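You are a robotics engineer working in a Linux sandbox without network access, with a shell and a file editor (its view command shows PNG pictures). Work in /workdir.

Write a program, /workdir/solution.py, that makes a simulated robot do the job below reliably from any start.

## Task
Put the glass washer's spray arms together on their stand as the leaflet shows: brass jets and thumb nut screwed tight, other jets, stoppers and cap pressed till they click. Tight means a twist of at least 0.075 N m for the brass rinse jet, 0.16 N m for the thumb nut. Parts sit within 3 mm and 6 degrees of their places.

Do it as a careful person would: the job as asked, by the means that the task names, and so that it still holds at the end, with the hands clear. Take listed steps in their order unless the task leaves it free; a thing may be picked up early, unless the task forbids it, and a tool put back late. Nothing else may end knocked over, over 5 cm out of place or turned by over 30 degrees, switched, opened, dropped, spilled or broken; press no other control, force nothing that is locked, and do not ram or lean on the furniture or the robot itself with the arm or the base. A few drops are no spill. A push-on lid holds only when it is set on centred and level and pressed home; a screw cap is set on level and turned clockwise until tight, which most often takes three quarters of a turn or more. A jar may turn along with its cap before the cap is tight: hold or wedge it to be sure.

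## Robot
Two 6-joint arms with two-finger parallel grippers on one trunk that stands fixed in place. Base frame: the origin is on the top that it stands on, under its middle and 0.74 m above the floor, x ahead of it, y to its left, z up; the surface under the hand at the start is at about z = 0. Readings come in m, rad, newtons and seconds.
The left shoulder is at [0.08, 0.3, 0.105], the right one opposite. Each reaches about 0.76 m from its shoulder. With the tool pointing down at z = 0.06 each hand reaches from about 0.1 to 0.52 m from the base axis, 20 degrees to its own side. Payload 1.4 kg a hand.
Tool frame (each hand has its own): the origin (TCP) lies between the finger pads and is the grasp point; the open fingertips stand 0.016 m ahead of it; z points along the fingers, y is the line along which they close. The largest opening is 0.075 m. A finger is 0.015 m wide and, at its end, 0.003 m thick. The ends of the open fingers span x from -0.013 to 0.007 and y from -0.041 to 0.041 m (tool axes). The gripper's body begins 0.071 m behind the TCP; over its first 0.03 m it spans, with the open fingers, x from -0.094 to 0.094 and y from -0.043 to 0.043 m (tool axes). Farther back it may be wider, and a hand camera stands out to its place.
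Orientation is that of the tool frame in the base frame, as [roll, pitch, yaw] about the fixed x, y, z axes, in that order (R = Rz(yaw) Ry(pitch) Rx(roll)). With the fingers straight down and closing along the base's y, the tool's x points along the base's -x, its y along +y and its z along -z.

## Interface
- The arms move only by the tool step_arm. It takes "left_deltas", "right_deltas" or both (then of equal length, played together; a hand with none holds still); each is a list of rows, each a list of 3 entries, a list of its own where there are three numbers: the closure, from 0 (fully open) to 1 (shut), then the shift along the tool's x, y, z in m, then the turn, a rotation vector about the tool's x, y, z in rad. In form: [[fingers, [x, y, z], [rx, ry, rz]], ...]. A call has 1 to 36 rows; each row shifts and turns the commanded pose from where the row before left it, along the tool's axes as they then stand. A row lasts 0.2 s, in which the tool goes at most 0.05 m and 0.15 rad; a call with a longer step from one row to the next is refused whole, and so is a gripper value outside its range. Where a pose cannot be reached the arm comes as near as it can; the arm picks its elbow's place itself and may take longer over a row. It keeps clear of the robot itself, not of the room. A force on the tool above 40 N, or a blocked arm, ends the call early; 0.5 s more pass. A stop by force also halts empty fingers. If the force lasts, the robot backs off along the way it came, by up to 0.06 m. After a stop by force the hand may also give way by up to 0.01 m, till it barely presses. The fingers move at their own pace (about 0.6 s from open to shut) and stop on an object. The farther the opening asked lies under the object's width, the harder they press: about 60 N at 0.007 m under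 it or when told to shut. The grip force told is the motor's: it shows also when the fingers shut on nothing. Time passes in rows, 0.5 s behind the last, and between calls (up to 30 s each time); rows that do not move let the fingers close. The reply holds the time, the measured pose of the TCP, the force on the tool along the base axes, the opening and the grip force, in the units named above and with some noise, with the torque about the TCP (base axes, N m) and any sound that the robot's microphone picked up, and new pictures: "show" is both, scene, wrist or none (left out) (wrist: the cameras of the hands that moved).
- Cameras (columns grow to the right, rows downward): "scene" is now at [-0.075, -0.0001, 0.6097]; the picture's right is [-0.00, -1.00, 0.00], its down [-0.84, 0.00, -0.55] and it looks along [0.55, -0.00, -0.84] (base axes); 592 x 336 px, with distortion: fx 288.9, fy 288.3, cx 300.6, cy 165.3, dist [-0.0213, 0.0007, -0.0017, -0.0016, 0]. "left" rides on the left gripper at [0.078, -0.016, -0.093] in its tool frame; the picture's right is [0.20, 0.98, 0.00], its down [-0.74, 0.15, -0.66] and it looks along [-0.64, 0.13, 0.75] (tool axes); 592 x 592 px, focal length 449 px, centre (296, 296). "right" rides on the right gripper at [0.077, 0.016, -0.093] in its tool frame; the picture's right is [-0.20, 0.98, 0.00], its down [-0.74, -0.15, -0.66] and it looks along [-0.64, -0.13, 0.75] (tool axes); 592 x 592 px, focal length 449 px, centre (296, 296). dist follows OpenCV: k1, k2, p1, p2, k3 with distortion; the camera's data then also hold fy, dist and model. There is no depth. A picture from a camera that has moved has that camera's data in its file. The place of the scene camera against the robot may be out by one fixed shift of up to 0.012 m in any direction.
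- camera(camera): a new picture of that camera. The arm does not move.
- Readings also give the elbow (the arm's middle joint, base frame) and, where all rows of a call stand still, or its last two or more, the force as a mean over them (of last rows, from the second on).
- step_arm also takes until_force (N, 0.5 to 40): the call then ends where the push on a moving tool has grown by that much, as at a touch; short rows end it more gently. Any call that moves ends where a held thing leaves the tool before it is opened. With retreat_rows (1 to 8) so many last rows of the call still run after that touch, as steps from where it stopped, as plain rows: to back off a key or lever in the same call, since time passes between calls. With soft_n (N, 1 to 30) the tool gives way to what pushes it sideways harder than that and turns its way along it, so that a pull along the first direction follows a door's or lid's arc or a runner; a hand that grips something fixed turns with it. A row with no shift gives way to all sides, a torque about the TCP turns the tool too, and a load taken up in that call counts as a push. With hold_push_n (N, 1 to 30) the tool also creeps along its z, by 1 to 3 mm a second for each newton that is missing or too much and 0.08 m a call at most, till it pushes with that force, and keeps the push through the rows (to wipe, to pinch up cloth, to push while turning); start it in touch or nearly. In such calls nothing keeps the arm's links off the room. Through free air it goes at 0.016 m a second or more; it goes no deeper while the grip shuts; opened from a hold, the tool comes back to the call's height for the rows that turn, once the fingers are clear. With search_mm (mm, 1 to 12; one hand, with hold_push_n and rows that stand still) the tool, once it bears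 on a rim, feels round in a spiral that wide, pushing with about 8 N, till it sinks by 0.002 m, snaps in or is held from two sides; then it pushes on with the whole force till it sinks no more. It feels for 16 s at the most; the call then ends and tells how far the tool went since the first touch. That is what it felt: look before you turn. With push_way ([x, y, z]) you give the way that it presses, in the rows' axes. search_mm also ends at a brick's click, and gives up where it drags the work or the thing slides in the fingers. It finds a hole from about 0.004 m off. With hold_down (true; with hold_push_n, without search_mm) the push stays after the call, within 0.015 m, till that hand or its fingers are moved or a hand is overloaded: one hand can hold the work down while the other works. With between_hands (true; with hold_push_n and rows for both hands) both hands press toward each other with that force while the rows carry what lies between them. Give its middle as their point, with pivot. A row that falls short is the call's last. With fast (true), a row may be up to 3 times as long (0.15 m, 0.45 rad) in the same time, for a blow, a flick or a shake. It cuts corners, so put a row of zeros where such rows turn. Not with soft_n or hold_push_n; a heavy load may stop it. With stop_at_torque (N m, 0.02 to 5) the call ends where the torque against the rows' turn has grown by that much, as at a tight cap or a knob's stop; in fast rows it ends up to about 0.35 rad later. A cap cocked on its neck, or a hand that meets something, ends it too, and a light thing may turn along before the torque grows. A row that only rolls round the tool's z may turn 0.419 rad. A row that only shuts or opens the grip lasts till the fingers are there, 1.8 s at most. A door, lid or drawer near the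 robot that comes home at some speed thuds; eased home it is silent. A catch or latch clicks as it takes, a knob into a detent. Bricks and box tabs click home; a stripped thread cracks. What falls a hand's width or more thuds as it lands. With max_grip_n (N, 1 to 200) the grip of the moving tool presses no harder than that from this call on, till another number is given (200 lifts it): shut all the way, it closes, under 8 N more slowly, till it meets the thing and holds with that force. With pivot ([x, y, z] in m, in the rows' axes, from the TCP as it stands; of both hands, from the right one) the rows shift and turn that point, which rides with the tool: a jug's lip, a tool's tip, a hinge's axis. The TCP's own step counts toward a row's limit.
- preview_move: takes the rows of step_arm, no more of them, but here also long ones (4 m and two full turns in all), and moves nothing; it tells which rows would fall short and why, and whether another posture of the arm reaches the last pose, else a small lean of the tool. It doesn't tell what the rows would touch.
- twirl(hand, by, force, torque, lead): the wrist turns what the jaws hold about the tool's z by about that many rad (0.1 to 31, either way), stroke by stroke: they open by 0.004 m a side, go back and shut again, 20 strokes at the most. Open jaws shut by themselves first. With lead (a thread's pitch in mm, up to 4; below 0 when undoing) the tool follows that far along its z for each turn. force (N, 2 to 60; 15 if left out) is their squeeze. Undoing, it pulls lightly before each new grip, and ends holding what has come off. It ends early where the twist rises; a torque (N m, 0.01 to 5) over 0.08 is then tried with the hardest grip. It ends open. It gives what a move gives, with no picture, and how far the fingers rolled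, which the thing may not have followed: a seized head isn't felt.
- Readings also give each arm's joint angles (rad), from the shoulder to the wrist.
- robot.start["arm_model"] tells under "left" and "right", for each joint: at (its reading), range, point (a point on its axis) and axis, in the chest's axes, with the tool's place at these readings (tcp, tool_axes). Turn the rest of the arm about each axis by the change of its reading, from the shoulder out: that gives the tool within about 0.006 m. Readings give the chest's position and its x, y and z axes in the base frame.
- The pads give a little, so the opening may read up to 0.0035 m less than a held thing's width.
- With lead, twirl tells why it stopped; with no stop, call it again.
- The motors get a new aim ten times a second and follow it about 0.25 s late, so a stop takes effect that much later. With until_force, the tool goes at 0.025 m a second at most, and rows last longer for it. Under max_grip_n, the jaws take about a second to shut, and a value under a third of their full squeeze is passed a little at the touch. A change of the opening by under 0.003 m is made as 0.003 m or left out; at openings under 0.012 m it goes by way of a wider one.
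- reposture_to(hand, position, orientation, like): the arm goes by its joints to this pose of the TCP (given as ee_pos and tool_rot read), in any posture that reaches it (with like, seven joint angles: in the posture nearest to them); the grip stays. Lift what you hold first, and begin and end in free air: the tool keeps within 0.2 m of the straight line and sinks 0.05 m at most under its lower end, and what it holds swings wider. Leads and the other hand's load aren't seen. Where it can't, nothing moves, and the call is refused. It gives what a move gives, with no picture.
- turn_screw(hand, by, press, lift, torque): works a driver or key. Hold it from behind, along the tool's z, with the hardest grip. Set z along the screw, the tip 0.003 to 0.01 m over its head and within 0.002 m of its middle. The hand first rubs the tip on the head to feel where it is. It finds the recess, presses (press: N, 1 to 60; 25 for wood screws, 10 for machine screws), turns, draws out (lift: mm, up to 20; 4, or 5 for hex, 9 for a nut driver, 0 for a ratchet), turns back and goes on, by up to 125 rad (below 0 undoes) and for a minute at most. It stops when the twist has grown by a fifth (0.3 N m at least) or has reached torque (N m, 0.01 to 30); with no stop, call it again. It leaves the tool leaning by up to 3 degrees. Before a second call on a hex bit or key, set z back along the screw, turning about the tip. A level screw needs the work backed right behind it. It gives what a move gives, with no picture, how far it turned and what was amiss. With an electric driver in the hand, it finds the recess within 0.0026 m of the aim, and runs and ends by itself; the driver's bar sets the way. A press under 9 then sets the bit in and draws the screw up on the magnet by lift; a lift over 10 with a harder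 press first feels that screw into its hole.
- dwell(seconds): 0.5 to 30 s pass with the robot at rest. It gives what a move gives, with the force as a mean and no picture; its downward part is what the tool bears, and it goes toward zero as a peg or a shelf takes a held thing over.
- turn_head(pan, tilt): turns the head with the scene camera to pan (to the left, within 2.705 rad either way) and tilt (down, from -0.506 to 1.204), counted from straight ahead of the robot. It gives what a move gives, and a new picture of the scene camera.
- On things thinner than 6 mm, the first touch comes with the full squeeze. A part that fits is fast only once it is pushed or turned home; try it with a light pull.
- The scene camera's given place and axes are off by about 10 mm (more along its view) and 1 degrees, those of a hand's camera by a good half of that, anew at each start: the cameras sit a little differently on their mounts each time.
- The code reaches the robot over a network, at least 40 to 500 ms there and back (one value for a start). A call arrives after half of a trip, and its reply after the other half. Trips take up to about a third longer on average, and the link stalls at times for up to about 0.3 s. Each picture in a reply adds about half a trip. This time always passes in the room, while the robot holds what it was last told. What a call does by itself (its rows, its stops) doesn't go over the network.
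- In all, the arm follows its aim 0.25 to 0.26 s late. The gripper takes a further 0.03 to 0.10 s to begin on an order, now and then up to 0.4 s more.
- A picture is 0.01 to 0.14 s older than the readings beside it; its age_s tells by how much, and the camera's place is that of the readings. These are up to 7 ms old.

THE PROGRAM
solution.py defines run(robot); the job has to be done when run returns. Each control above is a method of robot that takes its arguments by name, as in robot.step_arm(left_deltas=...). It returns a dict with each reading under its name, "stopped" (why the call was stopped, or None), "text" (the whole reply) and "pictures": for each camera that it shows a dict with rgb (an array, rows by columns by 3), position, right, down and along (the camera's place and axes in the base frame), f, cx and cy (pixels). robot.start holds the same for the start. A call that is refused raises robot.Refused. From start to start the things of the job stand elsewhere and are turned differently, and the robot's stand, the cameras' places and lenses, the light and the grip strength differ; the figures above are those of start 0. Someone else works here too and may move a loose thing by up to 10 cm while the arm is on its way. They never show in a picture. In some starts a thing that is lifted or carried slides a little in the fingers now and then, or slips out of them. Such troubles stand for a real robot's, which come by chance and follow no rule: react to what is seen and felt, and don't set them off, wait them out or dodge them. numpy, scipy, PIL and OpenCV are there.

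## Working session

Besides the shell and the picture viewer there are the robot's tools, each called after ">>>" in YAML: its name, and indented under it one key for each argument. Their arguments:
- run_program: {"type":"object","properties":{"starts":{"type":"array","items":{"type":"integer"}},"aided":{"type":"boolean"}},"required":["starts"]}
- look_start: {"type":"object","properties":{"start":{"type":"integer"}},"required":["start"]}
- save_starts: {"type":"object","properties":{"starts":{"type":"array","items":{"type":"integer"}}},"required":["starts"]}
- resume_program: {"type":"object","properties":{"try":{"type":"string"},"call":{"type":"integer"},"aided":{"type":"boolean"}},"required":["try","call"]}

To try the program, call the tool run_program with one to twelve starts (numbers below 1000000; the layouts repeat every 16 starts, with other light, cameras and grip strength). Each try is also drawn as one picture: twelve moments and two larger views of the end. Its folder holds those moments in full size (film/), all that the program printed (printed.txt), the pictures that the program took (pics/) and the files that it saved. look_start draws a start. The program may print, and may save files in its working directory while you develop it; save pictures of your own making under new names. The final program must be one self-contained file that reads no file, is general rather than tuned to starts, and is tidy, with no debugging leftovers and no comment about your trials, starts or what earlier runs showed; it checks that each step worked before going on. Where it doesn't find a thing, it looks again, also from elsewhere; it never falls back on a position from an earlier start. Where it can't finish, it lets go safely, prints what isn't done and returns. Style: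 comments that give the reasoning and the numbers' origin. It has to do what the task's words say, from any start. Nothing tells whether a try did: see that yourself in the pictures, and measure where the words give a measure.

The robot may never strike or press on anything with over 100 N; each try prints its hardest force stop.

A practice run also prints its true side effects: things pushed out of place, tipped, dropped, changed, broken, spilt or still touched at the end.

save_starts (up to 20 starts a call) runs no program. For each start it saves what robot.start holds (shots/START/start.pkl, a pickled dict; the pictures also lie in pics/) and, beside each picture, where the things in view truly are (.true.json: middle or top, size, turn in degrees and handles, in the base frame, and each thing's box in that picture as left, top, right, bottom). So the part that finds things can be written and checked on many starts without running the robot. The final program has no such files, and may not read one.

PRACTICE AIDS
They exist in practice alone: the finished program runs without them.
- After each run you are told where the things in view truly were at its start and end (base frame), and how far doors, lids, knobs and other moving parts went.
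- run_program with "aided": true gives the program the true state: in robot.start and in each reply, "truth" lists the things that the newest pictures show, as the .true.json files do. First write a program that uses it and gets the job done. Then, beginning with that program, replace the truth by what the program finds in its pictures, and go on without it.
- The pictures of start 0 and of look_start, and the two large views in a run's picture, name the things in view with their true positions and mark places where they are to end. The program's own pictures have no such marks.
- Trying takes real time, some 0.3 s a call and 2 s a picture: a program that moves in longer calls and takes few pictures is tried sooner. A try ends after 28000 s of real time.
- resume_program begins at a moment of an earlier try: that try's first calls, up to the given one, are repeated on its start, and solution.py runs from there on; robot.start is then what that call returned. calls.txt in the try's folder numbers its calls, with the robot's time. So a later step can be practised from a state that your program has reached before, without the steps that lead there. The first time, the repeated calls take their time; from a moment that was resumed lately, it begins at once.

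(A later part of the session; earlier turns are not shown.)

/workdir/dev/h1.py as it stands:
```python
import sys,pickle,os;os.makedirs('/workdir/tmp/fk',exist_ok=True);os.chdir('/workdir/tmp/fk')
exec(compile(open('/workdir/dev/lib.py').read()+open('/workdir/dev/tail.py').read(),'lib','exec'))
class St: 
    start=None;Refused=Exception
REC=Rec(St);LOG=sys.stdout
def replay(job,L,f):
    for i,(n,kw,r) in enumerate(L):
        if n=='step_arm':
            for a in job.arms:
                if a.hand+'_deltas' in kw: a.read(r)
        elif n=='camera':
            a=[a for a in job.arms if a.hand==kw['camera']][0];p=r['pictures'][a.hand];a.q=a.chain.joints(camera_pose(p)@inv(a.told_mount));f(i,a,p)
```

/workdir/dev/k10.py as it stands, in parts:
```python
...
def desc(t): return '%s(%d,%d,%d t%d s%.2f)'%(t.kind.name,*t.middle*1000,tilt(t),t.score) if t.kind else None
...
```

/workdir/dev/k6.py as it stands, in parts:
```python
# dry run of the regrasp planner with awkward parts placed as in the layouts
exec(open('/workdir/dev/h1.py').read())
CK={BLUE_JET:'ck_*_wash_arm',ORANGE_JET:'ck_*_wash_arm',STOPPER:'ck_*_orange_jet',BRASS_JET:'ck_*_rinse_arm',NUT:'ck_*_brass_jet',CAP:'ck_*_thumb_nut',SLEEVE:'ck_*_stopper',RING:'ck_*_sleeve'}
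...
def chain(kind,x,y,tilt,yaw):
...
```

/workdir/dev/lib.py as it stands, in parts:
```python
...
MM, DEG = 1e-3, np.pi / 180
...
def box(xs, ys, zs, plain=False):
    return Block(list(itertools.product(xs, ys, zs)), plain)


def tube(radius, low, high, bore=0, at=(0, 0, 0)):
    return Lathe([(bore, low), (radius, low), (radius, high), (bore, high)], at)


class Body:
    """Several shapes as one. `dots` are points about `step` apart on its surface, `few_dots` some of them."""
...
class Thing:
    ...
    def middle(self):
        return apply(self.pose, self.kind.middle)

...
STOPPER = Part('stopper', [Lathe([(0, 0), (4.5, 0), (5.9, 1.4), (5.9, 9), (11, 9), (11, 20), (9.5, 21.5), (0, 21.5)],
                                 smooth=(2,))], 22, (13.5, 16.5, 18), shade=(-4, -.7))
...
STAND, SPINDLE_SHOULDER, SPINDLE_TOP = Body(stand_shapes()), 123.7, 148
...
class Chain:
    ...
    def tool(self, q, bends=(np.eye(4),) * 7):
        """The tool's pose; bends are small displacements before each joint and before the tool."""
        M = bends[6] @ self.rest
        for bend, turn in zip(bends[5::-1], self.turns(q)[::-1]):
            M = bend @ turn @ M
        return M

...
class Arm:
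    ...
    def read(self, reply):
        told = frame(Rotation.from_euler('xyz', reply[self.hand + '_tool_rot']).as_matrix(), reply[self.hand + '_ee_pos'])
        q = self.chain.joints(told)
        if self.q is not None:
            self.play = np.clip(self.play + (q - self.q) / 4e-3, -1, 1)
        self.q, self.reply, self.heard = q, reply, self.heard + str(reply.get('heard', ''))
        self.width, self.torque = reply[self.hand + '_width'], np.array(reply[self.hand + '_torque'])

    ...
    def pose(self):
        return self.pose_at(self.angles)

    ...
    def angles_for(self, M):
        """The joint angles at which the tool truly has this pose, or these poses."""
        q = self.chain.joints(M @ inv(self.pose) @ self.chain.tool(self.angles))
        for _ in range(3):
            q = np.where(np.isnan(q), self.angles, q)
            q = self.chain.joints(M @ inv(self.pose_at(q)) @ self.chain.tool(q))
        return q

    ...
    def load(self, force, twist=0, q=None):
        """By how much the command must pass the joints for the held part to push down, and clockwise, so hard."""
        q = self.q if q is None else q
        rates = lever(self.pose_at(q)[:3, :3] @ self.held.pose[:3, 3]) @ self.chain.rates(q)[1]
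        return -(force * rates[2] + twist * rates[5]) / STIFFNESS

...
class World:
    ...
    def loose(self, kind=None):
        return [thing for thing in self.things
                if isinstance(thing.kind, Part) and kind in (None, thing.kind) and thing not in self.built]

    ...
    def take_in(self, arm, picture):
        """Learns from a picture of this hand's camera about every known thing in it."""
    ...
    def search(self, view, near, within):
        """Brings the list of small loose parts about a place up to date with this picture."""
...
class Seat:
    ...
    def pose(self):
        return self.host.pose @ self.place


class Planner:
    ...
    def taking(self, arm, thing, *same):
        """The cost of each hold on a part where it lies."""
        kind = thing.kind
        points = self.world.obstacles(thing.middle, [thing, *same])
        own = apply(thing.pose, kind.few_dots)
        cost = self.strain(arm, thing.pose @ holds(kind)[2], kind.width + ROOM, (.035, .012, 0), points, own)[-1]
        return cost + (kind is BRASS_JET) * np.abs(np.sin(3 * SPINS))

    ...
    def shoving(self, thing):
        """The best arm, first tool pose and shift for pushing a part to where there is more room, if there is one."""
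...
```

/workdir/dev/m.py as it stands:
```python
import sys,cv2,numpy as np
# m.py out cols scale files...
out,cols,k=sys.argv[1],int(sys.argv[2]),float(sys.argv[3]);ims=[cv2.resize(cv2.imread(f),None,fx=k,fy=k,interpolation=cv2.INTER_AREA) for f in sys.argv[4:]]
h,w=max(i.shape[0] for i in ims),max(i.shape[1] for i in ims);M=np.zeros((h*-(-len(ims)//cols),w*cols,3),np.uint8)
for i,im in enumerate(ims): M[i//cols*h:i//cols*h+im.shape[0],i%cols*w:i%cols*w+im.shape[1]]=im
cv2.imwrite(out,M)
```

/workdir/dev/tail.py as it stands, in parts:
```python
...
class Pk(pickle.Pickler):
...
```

```bash
cd /workdir && cat > dev/lg.sh <<'EOF'
#!/bin/sh
# lg.sh run start [from [to]] : compact log
awk -v a=${3:-0} -v b=${4:-99999} '{n=substr($1,2)+0} n>=a && n<=b' /workdir/runs/$1_start$2/log.txt | sed -E 's/ (STAND|JET_B|ARM_B|rinse|wash ):[0-9.]+\/[0-9.]+//g; s/ +/ /g; s/ c[0-9]+\]/]/' | cut -c1-${W:-150}
EOF
chmod +x dev/lg.sh; dev/lg.sh 031 3 18; echo; dev/lg.sh 031 6 18 | grep -v arrived
```

```text
[18 67s] ===== stopper 155 -325
[18 67s] plan stopper(138,-319,10 t0 s0.00) 3.0 right press
[19 90s] >> right hand out of reach, approached as far as the arm can row 12 (row 12: the arm would meet the robot's body; short by 0.008 m and 0.017 
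[20 92s] SETBACK right hand out of reach, approached as far as the arm can
[21 92s] look r d=[ 2.6 3.1 2. 0.5 -0.6 -0.5] +thumb nut(163,-419,13 t2 s0.57) +stopper(141,-324,11 t89 s0.67) -stopper(138,-319,10 t0 s0.00) -ring(17
[21 92s] plan stopper(141,-324,11 t89 s0.67) inf None None
[21 92s] shove right [ 0. 90. 0.] [0. 1. 0.] [-0.45 0. -0.89]
[23 114s] look r d=[1.4 1.7 0.6 0.1 0.7 0.2]
[25 118s] behind [ 1. -0.8 0.2 -0.2 -0.5 0.4]
[26 124s] shoved [-0.7 -0.7 0.2 -0.2 -0.5 -0.4]
[28 128s] SETBACK the stopper is hard to get at
[29 128s] look r d=[ 0.9 -0.5 -1.7 -0.4 -0.4 0.1] +stopper(115,-210,11 t89 s0.76)
[33 152s] look r d=[-3.1 0.4 0.8 -0.3 0. -0.2] +stopper(207,-304,19 t151 s0.37)
[35 168s] look r d=[ 0.6 -0.4 -1.7 -0.4 -0.2 0.1] +sleeve(264,-89,13 t91 s0.51)
[37 182s] look r d=[-0.6 -0.3 0.7 0.1 -0. 0.1] +sleeve(296,-230,13 t88 s0.31)
[37 182s] ===== FAILED lost
[38 195s] end

[18 68s] ===== stopper 128 -340
[21 102s] look r d=[-1.1 2.3 0.6 0.7 -0.2 -0.2] +stopper(213,-368,17 t165 s0.32) +stopper(117,-337,10 t179 s0.74)
[21 102s] plan stopper(117,-337,10 t179 s0.74) inf None None
[23 122s] look r d=[-0.1 -0.5 -0.1 -0. 0. 0. ]
[25 130s] look r d=[ 0.7 1.4 -0.1 0.6 -0.2 0. ] -stopper(213,-369,17 t165 s0.32)
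[25 130s] SETBACK no hold on a stopper will do
[26 130s] look r d=[-0.1 -0.2 0.2 0.1 -0. -0. ]
[26 130s] plan stopper(118,-337,10 t179 s0.81) inf None None
[28 158s] look r d=[-0.3 -0.2 0.1 0.1 -0. -0.1]
[30 168s] look r d=[-1.1 -1.1 0.1 -0.1 0.1 -0.1] +stopper(213,-368,18 t163 s0.35)
[30 168s] SETBACK no hold on a stopper will do
[31 168s] look r d=[ 0. 0. 0.1 -0. -0. -0. ]
[31 168s] plan stopper(118,-337,10 t179 s0.81) inf None None
[33 187s] look r d=[ 0. 0. -0. -0. -0. 0.]
[35 193s] look r d=[-0.1 1.1 0.1 0.2 0. -0. ] -stopper(213,-368,18 t163 s0.35)
[35 193s] SETBACK no hold on a stopper will do
[36 193s] look r d=[ 0.2 0.1 0.2 0.1 0. -0. ]
[36 193s] plan stopper(118,-337,10 t179 s0.81) inf None None
[38 215s] look r d=[-0.1 -0.2 0. 0. -0. -0. ]
[40 225s] look r d=[-0.6 -0.4 -0.1 -0.2 0.1 0.1] +stopper(213,-368,18 t165 s0.32)
[40 225s] SETBACK no hold on a stopper will do
[41 225s] look r d=[-0. 0. 0. -0. 0. 0.]
[41 225s] plan stopper(118,-337,10 t179 s0.81) inf None None
[43 246s] look r d=[ 0. -0. -0. -0. 0. 0.]
[45 253s] look r d=[ 0.1 0.7 0.1 0.2 0. -0.1] -stopper(213,-368,18 t165 s0.32)
[45 253s] SETBACK no hold on a stopper will do
[46 253s] look r d=[ 0. -0. 0.1 0. -0. -0. ]
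[46 253s] plan stopper(118,-337,10 t179 s0.81) inf None None
[48 285s] look r d=[-0. -0.1 0.1 0. -0. -0. ]
[50 297s] look r d=[-0.3 -0.2 -0.3 -0.1 0.1 0.1] +stopper(213,-368,18 t164 s0.32)
[50 297s] SETBACK no hold on a stopper will do
[51 297s] look r d=[-0. -0. 0. -0. 0. 0.]
[51 297s] plan stopper(118,-337,10 t179 s0.82) inf None None
[53 319s] look r d=[-0. -0.2 0.1 -0. -0. 0. ]
[55 326s] look r d=[ 0.1 0.3 0.1 0.1 0. -0.1] +sleeve(262,-233,13 t89 s0.30) -stopper(213,-368,17 t164 s0.39)
[55 326s] SETBACK no hold on a stopper will do
[56 326s] look r d=[ 0.1 -0. 0.1 0. -0. -0. ]
[56 326s] plan stopper(118,-337,10 t179 s0.82) inf None None
[58 359s] look r d=[-0.1 -0.1 0.1 0. 0. -0. ]
[60 370s] look r d=[-0.2 0.1 -0.2 -0.1 0.1 0.1] +stopper(213,-368,17 t164 s0.37)
[60 370s] SETBACK no hold on a stopper will do
[61 370s] look r d=[-0. 0. -0. -0. 0. 0.]
[61 370s] plan stopper(118,-337,10 t179 s0.82) inf None None
[63 391s] look r d=[ 0. -0. 0.1 -0. 0. -0. ]
[65 398s] look r d=[ 0. 0.3 0.2 0.1 0. -0. ] -stopper(213,-368,17 t164 s0.37)
[65 398s] SETBACK no hold on a stopper will do
[66 398s] look r d=[ 0. -0. 0.1 0. -0. -0. ]
[66 398s] plan stopper(118,-337,10 t179 s0.82) inf None None
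[68 427s] look r d=[-0.1 -0.2 0. -0. 0. -0. ]
[70 438s] look r d=[ 0.1 -0.3 -0.2 -0.1 0. 0.1]
[70 438s] SETBACK no hold on a stopper will do
[71 438s] look r d=[ 0. -0. -0. -0. 0. -0.]
[71 438s] plan stopper(118,-337,10 t179 s0.82) inf None None
[73 459s] look r d=[-0.2 -0. -0. -0. 0. -0. ]
[75 467s] look r d=[-0. 0.3 -0.1 0.1 -0. -0.1]
[75 467s] SETBACK no hold on a stopper will do
[76 467s] look r d=[ 0.1 0. 0.1 0. -0. -0. ]
[76 467s] plan stopper(118,-337,10 t179 s0.83) inf None None
[78 495s] look r d=[ 0.2 0.3 0.1 0.1 -0. 0.1]
[80 507s] look r d=[-0.5 -0.1 -0.2 -0.1 0.1 -0. ] +stopper(214,-368,19 t162 s0.34)
[80 507s] SETBACK no hold on a stopper will do
[81 507s] look r d=[-0.1 -0.1 -0. -0. 0. -0. ]
[81 507s] plan stopper(118,-337,10 t179 s0.83) inf None None
[83 525s] look r d=[ 0.1 0. 0. -0. 0. -0. ]
[85 533s] look r d=[0. 0.5 0.1 0.1 0. 0.1] -stopper(214,-368,19 t162 s0.37)
[85 533s] SETBACK no hold on a stopper will do
[86 533s] look r d=[ 0. -0. 0.1 0. -0. 0. ]
[86 533s] plan stopper(118,-337,10 t179 s0.83) inf None None
[88 559s] look r d=[-0. -0.2 0.1 -0. -0. -0. ]
[90 568s] look r d=[ 0.1 0.1 -0.1 -0. 0. 0.1]
[90 568s] SETBACK no hold on a stopper will do
[91 568s] look r d=[-0.1 0.1 0. -0. 0. 0. ] +stopper(213,-368,18 t165 s0.36)
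[91 568s] plan stopper(118,-337,10 t179 s0.83) inf None None
[93 588s] look r d=[-0.2 -0.1 -0. -0. 0. 0. ]
[95 595s] look r d=[ 0. -0.1 0.1 0.1 -0. -0.1] -stopper(213,-368,18 t165 s0.39)
[95 595s] SETBACK no hold on a stopper will do
[96 595s] look r d=[ 0.1 -0. 0. 0. -0. -0. ]
[96 595s] plan stopper(118,-337,10 t179 s0.83) inf None None
[98 617s] look r d=[-0.1 -0. 0. 0. 0. -0. ] +stopper(213,-361,21 t151 s0.32)
[100 626s] look r d=[ 0. -0. -0.1 -0. 0. 0. ] +stopper(214,-368,18 t158 s0.35) -stopper(213,-361,21 t151 s0.32)
[100 626s] SETBACK no hold on a stopper will do
[101 626s] look r d=[ 0. -0. 0. -0. 0. -0.]
[101 626s] plan stopper(118,-337,10 t179 s0.83) inf None None
[103 645s] look r d=[ 0.1 0.1 0. -0. 0. 0. ]
[105 653s] look r d=[-0.1 -0.2 0.1 0. -0. -0.1] -stopper(214,-368,18 t158 s0.35)
[105 653s] SETBACK no hold on a stopper will do
[106 653s] look r d=[0. 0.1 0. 0. 0. 0. ]
[106 653s] plan stopper(118,-337,10 t179 s0.83) inf None None
[108 679s] look r d=[0. 0. 0.1 0. 0. 0. ]
[110 690s] look r d=[ 0.1 0.1 -0.1 -0. 0. 0. ] +stopper(213,-368,18 t168 s0.30)
[110 690s] SETBACK no hold on a stopper will do
[111 690s] look r d=[ 0.1 -0. 0. -0. -0. -0. ]
[111 690s] plan stopper(118,-337,10 t179 s0.83) inf None None
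[113 710s] look r d=[-0.1 0.1 -0. 0. 0. 0. ]
[115 718s] look r d=[-0. -0.2 0.1 0. 0. -0.1] -stopper(213,-368,18 t168 s0.30)
[115 718s] SETBACK no hold on a stopper will do
[116 718s] look r d=[ 0. -0. 0. 0. 0. -0.]
[116 718s] plan stopper(118,-337,10 t179 s0.83) inf None None
[118 745s] look r d=[-0. 0.1 0.1 0. 0. 0. ]
[120 754s] look r d=[ 0.1 0.1 -0.1 -0.1 0. 0.1] +stopper(213,-368,17 t166 s0.31)
[120 754s] SETBACK no hold on a stopper will do
[121 754s] look r d=[ 0. 0. -0. -0. 0. 0.]
[121 754s] ===== FAILED no hold on a stopper will do
[121 754s] ===== orange jet 436 -544
[121 754s] plan orange jet(422,-539,8 t0 s0.00) 0.2 right press
[123 769s] look r d=[ 5.3 2.7 1.5 0.5 -0.4 0.1] +orange jet(428,-546,8 t89 s0.56) -orange jet(422,-539,8 t0 s0.00)
[123 769s] SETBACK the orange jet lies otherwise
[124 769s] look r d=[-0.9 0.6 -1. 0.2 -0.2 0.1] +blue jet(321,-564,8 t179 s0.62) +orange jet(428,-545,8 t89 s0.65) -orange jet(427,-546,8 t89 s0.56) -
[124 769s] plan orange jet(428,-545,8 t89 s0.65) 0.2 right rest
[126 788s] look r d=[ 0.7 0.1 0.8 0.1 -0.1 0. ] +orange jet(428,-545,8 t90 s0.63) -orange jet(428,-545,8 t90 s0.65)
[128 797s] at grasp orange jet(428,-545,8 t90 s0.63) [-0. 0.1 0.6 0.3 -0.4 0.4]
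[129 798s] width 0.0164 56.7
[131 806s] look r d=[ 1.2 -2.4 -2.1 -0.4 -0.4 -0.2] HELD 0.57 p[ 9.8 -0.1 10.5] ax[-0.98 -0.04 0.17]
[132 810s] down [ 1.5 -1.4 0.4 -1. -0.1 -0.1] cost 0.04 tilt 89
[135 814s] look r d=[ 0.1 -0.9 0.1 -0. -0.1 -0.1] +orange jet(171,86,8 t91 s0.70) -orange jet(171,86,8 t90 s0.00)
[135 814s] plan orange jet(171,86,8 t91 s0.70) 0.9 right rest
[137 832s] look r d=[ 1.8 0.6 -1.2 -0. 0. -0.2]
[138 840s] at grasp orange jet(171,86,8 t91 s0.70) [ 1.8 0.9 -0.9 0.4 -0.2 -0.3]
[139 842s] width 0.0168 57.5
[141 849s] look r d=[-1.2 1.4 -0.6 0. -0.3 0.6] HELD 0.48 p[12.1 -0. 10.8] ax[-0.87 0.02 -0.5 ]
[142 853s] down [ 0.2 -2.6 -3.6 -0.5 -0.4 0.3] cost 2.29 tilt 10
[145 857s] look r d=[ 0. 0.4 0.3 -0. -0. -0. ]
[145 857s] plan orange jet(158,-23,8 t0 s0.52) 0.0 left press
[148 884s] look l d=[ 0. -1.2 1. 0.3 -0.6 0.3]
[149 889s] at grasp orange jet(159,-22,8 t0 s0.89) [-0.3 -0.7 0.2 -0.3 -0.2 0.1]
[150 890s] width 0.0164 57.0
[152 897s] look l d=[ 1.6 -1.9 -0.6 0. 0. -0. ] HELD 0.75 p[ 0.1 0.1 19.4] ax[-0.01 0.01 -1. ]
[153 900s] down [ 0.1 -1.2 -1.6 -0. -0.1 -0.3] cost 0.00 tilt 0
[156 904s] look l d=[ 1.6 0.2 0.2 0.1 -0.3 0.2]
[156 904s] ===== OK 150 s
[157 914s] end
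```

```bash
cd /workdir && W=130 dev/lg.sh 031 4 18 | grep -E "=====|plan|SETB|>>|shove|down|STOP"; echo; W=130 dev/lg.sh 031 9 18 | grep -E "=====|plan|SETB|>>|shove|down|STOP"; python3 dev/m.py tmp/a.png 3 .55 runs/031_start3/v023.jpg runs/031_start3/v029.jpg runs/031_start3/v035.jpg runs/031_start6/v021.jpg runs/031_start6/v030.jpg runs/031_start6/v025.jpg
```

```text
[18 64s] ===== blue jet 318 -569
[18 64s] plan blue jet(312,-562,8 t0 s0.00) 0.0 right press
[20 87s] SETBACK the blue jet lies otherwise
[21 87s] plan blue jet(317,-565,8 t179 s0.70) 0.7 right rest
[33 129s] down [-1.2 -3.4 0.2 -1.4 0.8 -0.6] cost 2.04 tilt 110
[36 133s] plan blue jet(183,16,8 t89 s0.71) 0.9 right rest
[48 170s] down [-1.2 -2.8 -1.9 -1. 0.7 -0.2] cost 1.19 tilt 10
[51 173s] plan blue jet(157,97,8 t0 s0.60) 0.0 right press
[62 209s] down [ 0.2 -1.4 -0.7 -0.4 -0.1 0.1] cost 0.32 tilt 0
[65 212s] ===== OK 148 s
[65 212s] ===== blue jet 502 -481
[65 212s] plan blue jet(496,-472,8 t0 s0.00) 0.1 right press
[67 221s] SETBACK the blue jet lies otherwise
[68 221s] plan blue jet(501,-472,8 t179 s0.68) 1.9 right rest
[75 259s] down [ 3.5 2.8 -1.6 0.8 0.1 -0.2] cost 1.78 tilt 109
[78 263s] plan blue jet(160,100,9 t89 s0.67) 1.7 right press
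[84 295s] >> right hand out of reach, approached as far as the arm can row 14 (row 14: the arm would meet the robot's body; short 
[85 296s] SETBACK right hand out of reach, approached as far as the arm can
[88 308s] down [-1. -3.4 -0.2 -1.1 0. 0.3] cost 0.75 tilt 10
[91 311s] ===== OK 99 s
[91 311s] ===== brass jet 513 -298
[91 311s] plan brass jet(503,-289,9 t0 s0.00) 0.1 right screw
[93 325s] SETBACK the brass jet lies otherwise
[94 325s] plan brass jet(509,-290,8 t89 s0.74) 1.4 right rest
[102 359s] down [ 1.3 4.7 -0.1 1.2 -0.4 -0.4] cost 0.54 tilt 99
[105 363s] plan brass jet(160,-189,9 t90 s0.60) 1.8 left rest
[114 405s] down [-0.6 2. 1.2 0.4 0.2 0. ] cost 1.76 tilt 20
[117 408s] plan brass jet(238,-17,9 t0 s0.67) 0.1 right screw
[126 447s] down [-1.4 -2.5 0.7 -0.2 0.8 0.1] cost 0.04 tilt 1
[129 450s] ===== OK 139 s
[129 450s] ===== orange jet 496 -381
[131 458s] plan orange jet(484,-372,8 t0 s0.00) 0.0 right press
[133 471s] SETBACK the orange jet lies otherwise
[134 471s] plan orange jet(493,-375,8 t91 s0.65) 0.3 right rest
[142 498s] down [-2.8 -3.3 -3.6 -0.6 0.5 0.3] cost 1.03 tilt 97
[145 502s] plan orange jet(231,-25,8 t90 s0.55) 1.0 right rest
[153 531s] down [-0.6 -2.7 -1.3 -1.3 0.1 0.7] cost 1.43 tilt 9
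[156 535s] plan orange jet(238,37,8 t0 s0.45) 0.0 left press
[165 582s] down [-1.7 2. -1.9 0.6 0.5 -0. ] cost 0.00 tilt 0
[168 586s] ===== OK 135 s
[168 586s] ===== thumb nut 175 -291
[168 586s] plan thumb nut(173,-292,7 t0 s0.00) inf None None
[172 609s] SETBACK no hold on a thumb nut will do
[173 609s] plan thumb nut(171,-286,12 t23 s0.63) 0.9 right screw
[181 655s] down [-1. 0.5 -1.3 0.5 0.5 -0.2] cost 1.77 tilt 18
[184 659s] ===== OK 73 s
[184 659s] ===== ring 169 237
[184 659s] plan ring(163,241,11 t2 s0.00) 0.3 right slip
[192 691s] down [-4.1 -2.6 -2. -1. 1. 0.4] cost 0.49 tilt 13
[195 694s] ===== OK 36 s

[18 67s] ===== blue jet 163 -485
[21 100s] plan blue jet(173,-481,8 t0 s0.90) 0.0 right press
[32 134s] down [ 0.5 -1.1 -0.8 -0.4 0. -0. ] cost 0.00 tilt 0
[35 138s] ===== OK 70 s
[35 138s] ===== sleeve 450 104
[39 162s] plan sleeve(453,114,13 t90 s0.40) 1.2 right slip
[48 206s] down [-1. 0.8 0.2 0.1 -0.2 0.4] cost 1.77 tilt 19
[51 210s] ===== OK 72 s
```

View /workdir/tmp/a.png

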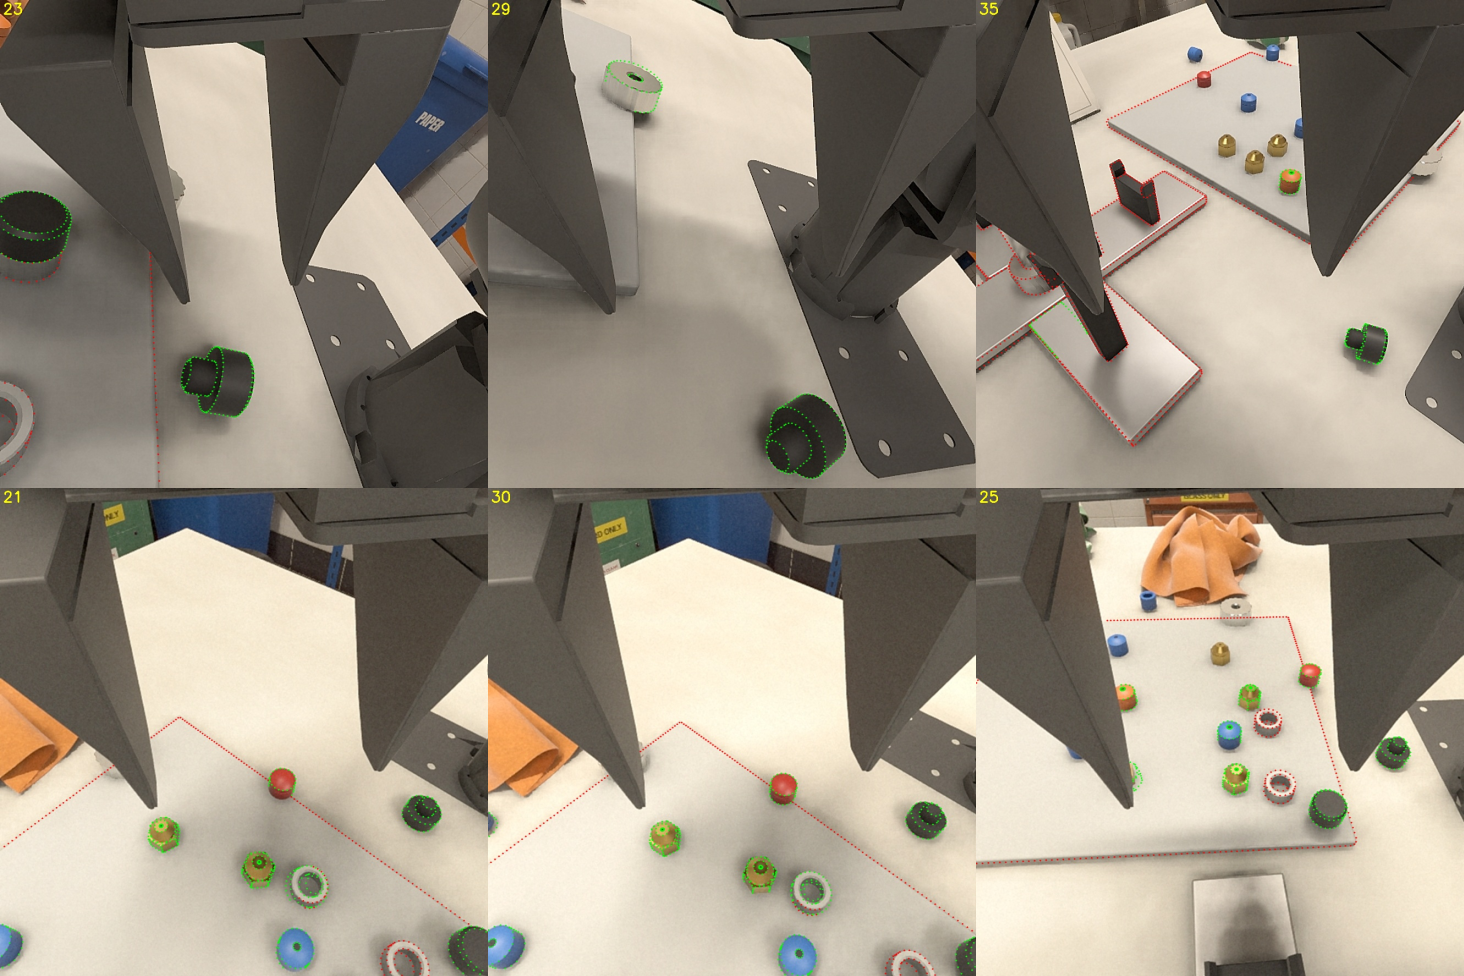

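```bash
cd /workdir && cat > dev/k24.py <<'EOF'
exec(open('/workdir/dev/h1.py').read())
job=load('/workdir/runs/031_start6/ck_18_begun.pkl');S,L=pickle.load(open('/workdir/runs/031_start6/log.pkl','rb'));w=job.world;P=job.planner
def f(i,a,p):
    v=w.take_in(a,p);w.search(v,a.pose[:3,3],1)
replay(job,L[18:26],f)
print([desc(t) for t in w.loose() if t.middle[0]<.26 and t.middle[1]<-.2]);print(w.boards[1].pose[:3,3])
REC.start=None;pickle_f=open('/workdir/tmp/s6.pkl','wb');Pk(pickle_f).dump((job,0,None));pickle_f.close()
t=min(w.loose(STOPPER),key=lambda t:t.middle[0])
import time;t0=time.time();print(P.shoving(t),time.time()-t0)
EOF
python3 dev/k24.py; cat dev/k6.py
```

```text
['blue jet(244,-356,16 t0 s0.89)', 'brass jet(245,-457,17 t0 s0.72)', 'brass jet(223,-397,16 t0 s0.73)', 'brass jet(242,-316,17 t0 s0.69)', 'red cap(166,-422,16 t0 s0.85)', 'stopper(186,-285,18 t0 s0.84)', 'stopper(118,-337,10 t179 s0.81)']
[ 0.32 -0.4  -0.  ]
None 4.263355016708374
# dry run of the regrasp planner with awkward parts placed as in the layouts
exec(open('/workdir/dev/h1.py').read())
CK={BLUE_JET:'ck_*_wash_arm',ORANGE_JET:'ck_*_wash_arm',STOPPER:'ck_*_orange_jet',BRASS_JET:'ck_*_rinse_arm',NUT:'ck_*_brass_jet',CAP:'ck_*_thumb_nut',SLEEVE:'ck_*_stopper',RING:'ck_*_sleeve'}
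import glob
def chain(kind,x,y,tilt,yaw):
    f=sorted(glob.glob('/workdir/runs/027_start0/'+CK[kind]+'.pkl'),key=lambda f:int(f.split('ck_')[1].split('_')[0]))[-1]
    job=load(f);w=job.world;P=job.planner;P.failures=[];S=w.stand
    for t in w.loose():
        if t.kind is kind or norm(t.middle[:2]-[x*MM-.01,y*MM])<.04: w.forget(t)
    for t in list(w.built):
        if t.kind is kind and kind is not RING: w.forget(t)
    host=lambda k:[t for t in w.built if t.kind is k][0]
    seat={BLUE_JET:lambda:Seat(kind,'press',host(WASH_ARM),(52.3,0,17.9),9,9),ORANGE_JET:lambda:Seat(kind,'press',host(WASH_ARM),(104.7,0,17.9),9,9),STOPPER:lambda:Seat(kind,'press',host(WASH_ARM),(END_HOLE,0,8.6),9,9),
      BRASS_JET:lambda:Seat(kind,'screw',host(RINSE_ARM),(58.5,0,16.8),8,8),NUT:lambda:Seat(NUT,'screw',S,(0,0,123.7),24.3,24.3),CAP:lambda:Seat(CAP,'press',S,(0,0,139),9,9),SLEEVE:lambda:Seat(kind,'slip',S,(0,0,63),60,85),RING:lambda:Seat(kind,'slip',S,(0,0,85.8),38,62)}[kind]()
    R=rot(yaw*DEG*UP)@rot(tilt*DEG*EY);p=np.array([x-10,y,0])*MM;p[2]=(w.floor(p) if tilt%90==0 else 0)-((kind.corners-kind.middle)@R[2]).min()
    t=w.enter(Thing(kind,frame(R,p-R@kind.middle)),spread(1,1));t.score=.7;o='%s(%d,%d t%d y%d):'%(kind.name,x,y,tilt,yaw);t0=time.time()
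    for _ in range(6):
        t,cost,arm,after,goal=P.choose([t],seat)
        if cost>AWKWARD:
            t1=time.time();s=P.shoving(t)
            if s: o+=' | (%.1f) shove %s %s x%s z%s %.0fs'%(cost,s[0].hand[0],(s[2][:2]*1000).round(),s[1][:3,0].round(1),s[1][:3,2].round(1),time.time()-t1);t.pose=nudge(t.pose,np.r_[s[2]*(1-11*MM/norm(s[2])),0,0,0]);t.pose=raised(t.pose,w.floor(t.middle,-.005)-t.dots[:,2].min());continue
        if not arm: o+=' FAIL';break
        tk=P.taking(arm,t);c=tk+after;g,s=np.unravel_index(c.argmin(),c.shape);le,gr,G=holds(kind)
        o+=' | %s lean %d (%.1f+%.1f)'%(arm.hand[0],le[g]/DEG,tk[g,s],after[g,s]);w.forget(t);arm.held=Thing(kind,inv(G[g,s]))
        if goal is seat: o+=' seat %.1f'%job.best_turn(arm,seat)[0];arm.held=None;break
        cost,tool,pose=P.setting_down(arm,goal);o+=' rest %.1f t%d'%(cost,np.degrees(np.arccos((tool@arm.held.pose)[2,2])));arm.held=None
        t=w.enter(Thing(kind,pose),spread(1,1));t.score=.7
    print(o,'%.0fs'%(time.time()-t0),flush=True)
if __name__=='__main__':
  L=[(STOPPER,128,-340,180,0),(STOPPER,124,-340,180,0),(STOPPER,167,-295,180,0),(STOPPER,163,-295,0,0),(STOPPER,151,-325,90,168),(STOPPER,155,-325,90,90),(NUT,175,-291,23,180),(NUT,170,-291,23,180)]+[(k,x,y,90,yaw) for k,x,y in [(SLEEVE,450,104),(BLUE_JET,490,-310),(BLUE_JET,163,-485)] for yaw in (0,90)]
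  for a in L[int(sys.argv[1])::2]: chain(*a)
```

```bash
cd /workdir && cat > dev/k25.py <<'EOF'
exec(open('/workdir/dev/h1.py').read())
job=load('/workdir/tmp/s6.pkl');w=job.world;P=job.planner
t=min(w.loose(STOPPER),key=lambda t:t.middle[0]);a=job.arms[0]
for d in (2,4,6,9):
    ROBOT=Body([tube(60, 0, 400)] + [shape for y in (300, -300) for shape in (tube(64-d, 0, 151-d, at=(60, y, 0)), box((30, 107-d), (y - 112+d, y + 112-d), (0, 52-d)))], 10 * MM)
    s=P.shoving(t);print(d,[round(P.taking(x,t).min(),1) for x in job.arms],s and (s[0].hand,s[2]*1000,s[1][:3,0],s[1][:3,2],(s[0].chain.tool(s[0].angles_for(s[1]))-s[1])[:3,3]*1000))
EOF
python3 dev/k25.py; ls runs/028_start0 runs/029_start3; cat runs/029_start3/log.txt | cut -c1-150 | head -60
```

```text
2 [np.float64(inf), np.float64(inf)] ('right', array([ 60.  , 103.92,   0.  ]), array([0.5 , 0.87, 0.  ]), array([-0.51,  0.29, -0.81]), array([ 4.24, -6.42,  1.09]))
4 [np.float64(inf), np.float64(inf)] None
6 [np.float64(inf), np.float64(inf)] ('right', array([ 60.  , 103.92,   0.  ]), array([0.5 , 0.87, 0.  ]), array([-0.51,  0.29, -0.81]), array([ 4.24, -6.42,  1.09]))
9 [np.float64(inf), np.float64(inf)] ('right', array([ 60.  , 103.92,   0.  ]), array([0.5 , 0.87, 0.  ]), array([-0.51,  0.29, -0.81]), array([ 4.24, -6.42,  1.09]))
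runs/028_start0:
calls.txt
film
film.png
log.pkl
log.txt
moves.pkl
pics
printed.txt
probe.pkl
solution.py

runs/029_start3:
calls.txt
film
film.png
log.pkl
log.txt
moves.pkl
pics
printed.txt
probe.pkl
solution.py
[190 12s c3] a right 1 [0 0 1 0 0 0 0 0 0 0] {"the arm would meet the robot's body"}
[191 13s c3] a left 0 [0 0 0 0 0 0 0 0 0 0] set()
[192 15s c3] b right 0 [0 0 0 0 0 0 0 0 0 0] set()
[193 16s c4] b left 0 [0 0 0 0 0 0 0 0 0 0] set()
[200 17s c4] c right 6 [0 0 1 0 1 0 0 2 1 1] {None, "the arm would meet the robot's body"}
[200 17s c4]    margin 12 cost 2.6 lean -50 spin 165 [-0.14  0.11  2.35  1.1   1.44  0.07]
[200 17s c4]    margin 9 cost 3.2 lean -40 spin 150 [-0.34 -0.08  2.46  1.03  1.35  0.11]
[200 17s c4]    margin 6 cost 4.7 lean -50 spin 195 [0.25 0.12 2.33 1.11 1.66 0.08]
[200 17s c4]    margin 6 cost 6.2 lean -29 spin 135 [-0.53 -0.29  2.57  0.98  1.27  0.18]
[201 20s c4] c left 0 [0 0 0 0 0 0 0 0 0 0] set()
[212 22s c5] d right 10 [0 1 9 0 0 0 0 0 0 0] {"the arm would meet the robot's body"}
[213 26s c5] d left 0 [0 0 0 0 0 0 0 0 0 0] set()
[220 27s c5] e right 6 [0 0 2 0 1 0 0 0 0 3] {None, "the arm would meet the robot's body"}
[220 27s c5]    margin 12 cost 0.5 lean 170 spin 60 [-0.64 -0.35  2.59  1.01  1.52  0.43]
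[220 27s c5]    margin 12 cost 1.0 lean 160 spin 60 [-0.7  -0.14  2.52  1.03  1.47  0.35]
[220 27s c5]    margin 12 cost 1.4 lean 160 spin 45 [-0.55 -0.1   2.49  1.04  1.51  0.25]
[221 30s c5] e left 0 [0 0 0 0 0 0 0 0 0 0] set()
[221 30s c5] end
```

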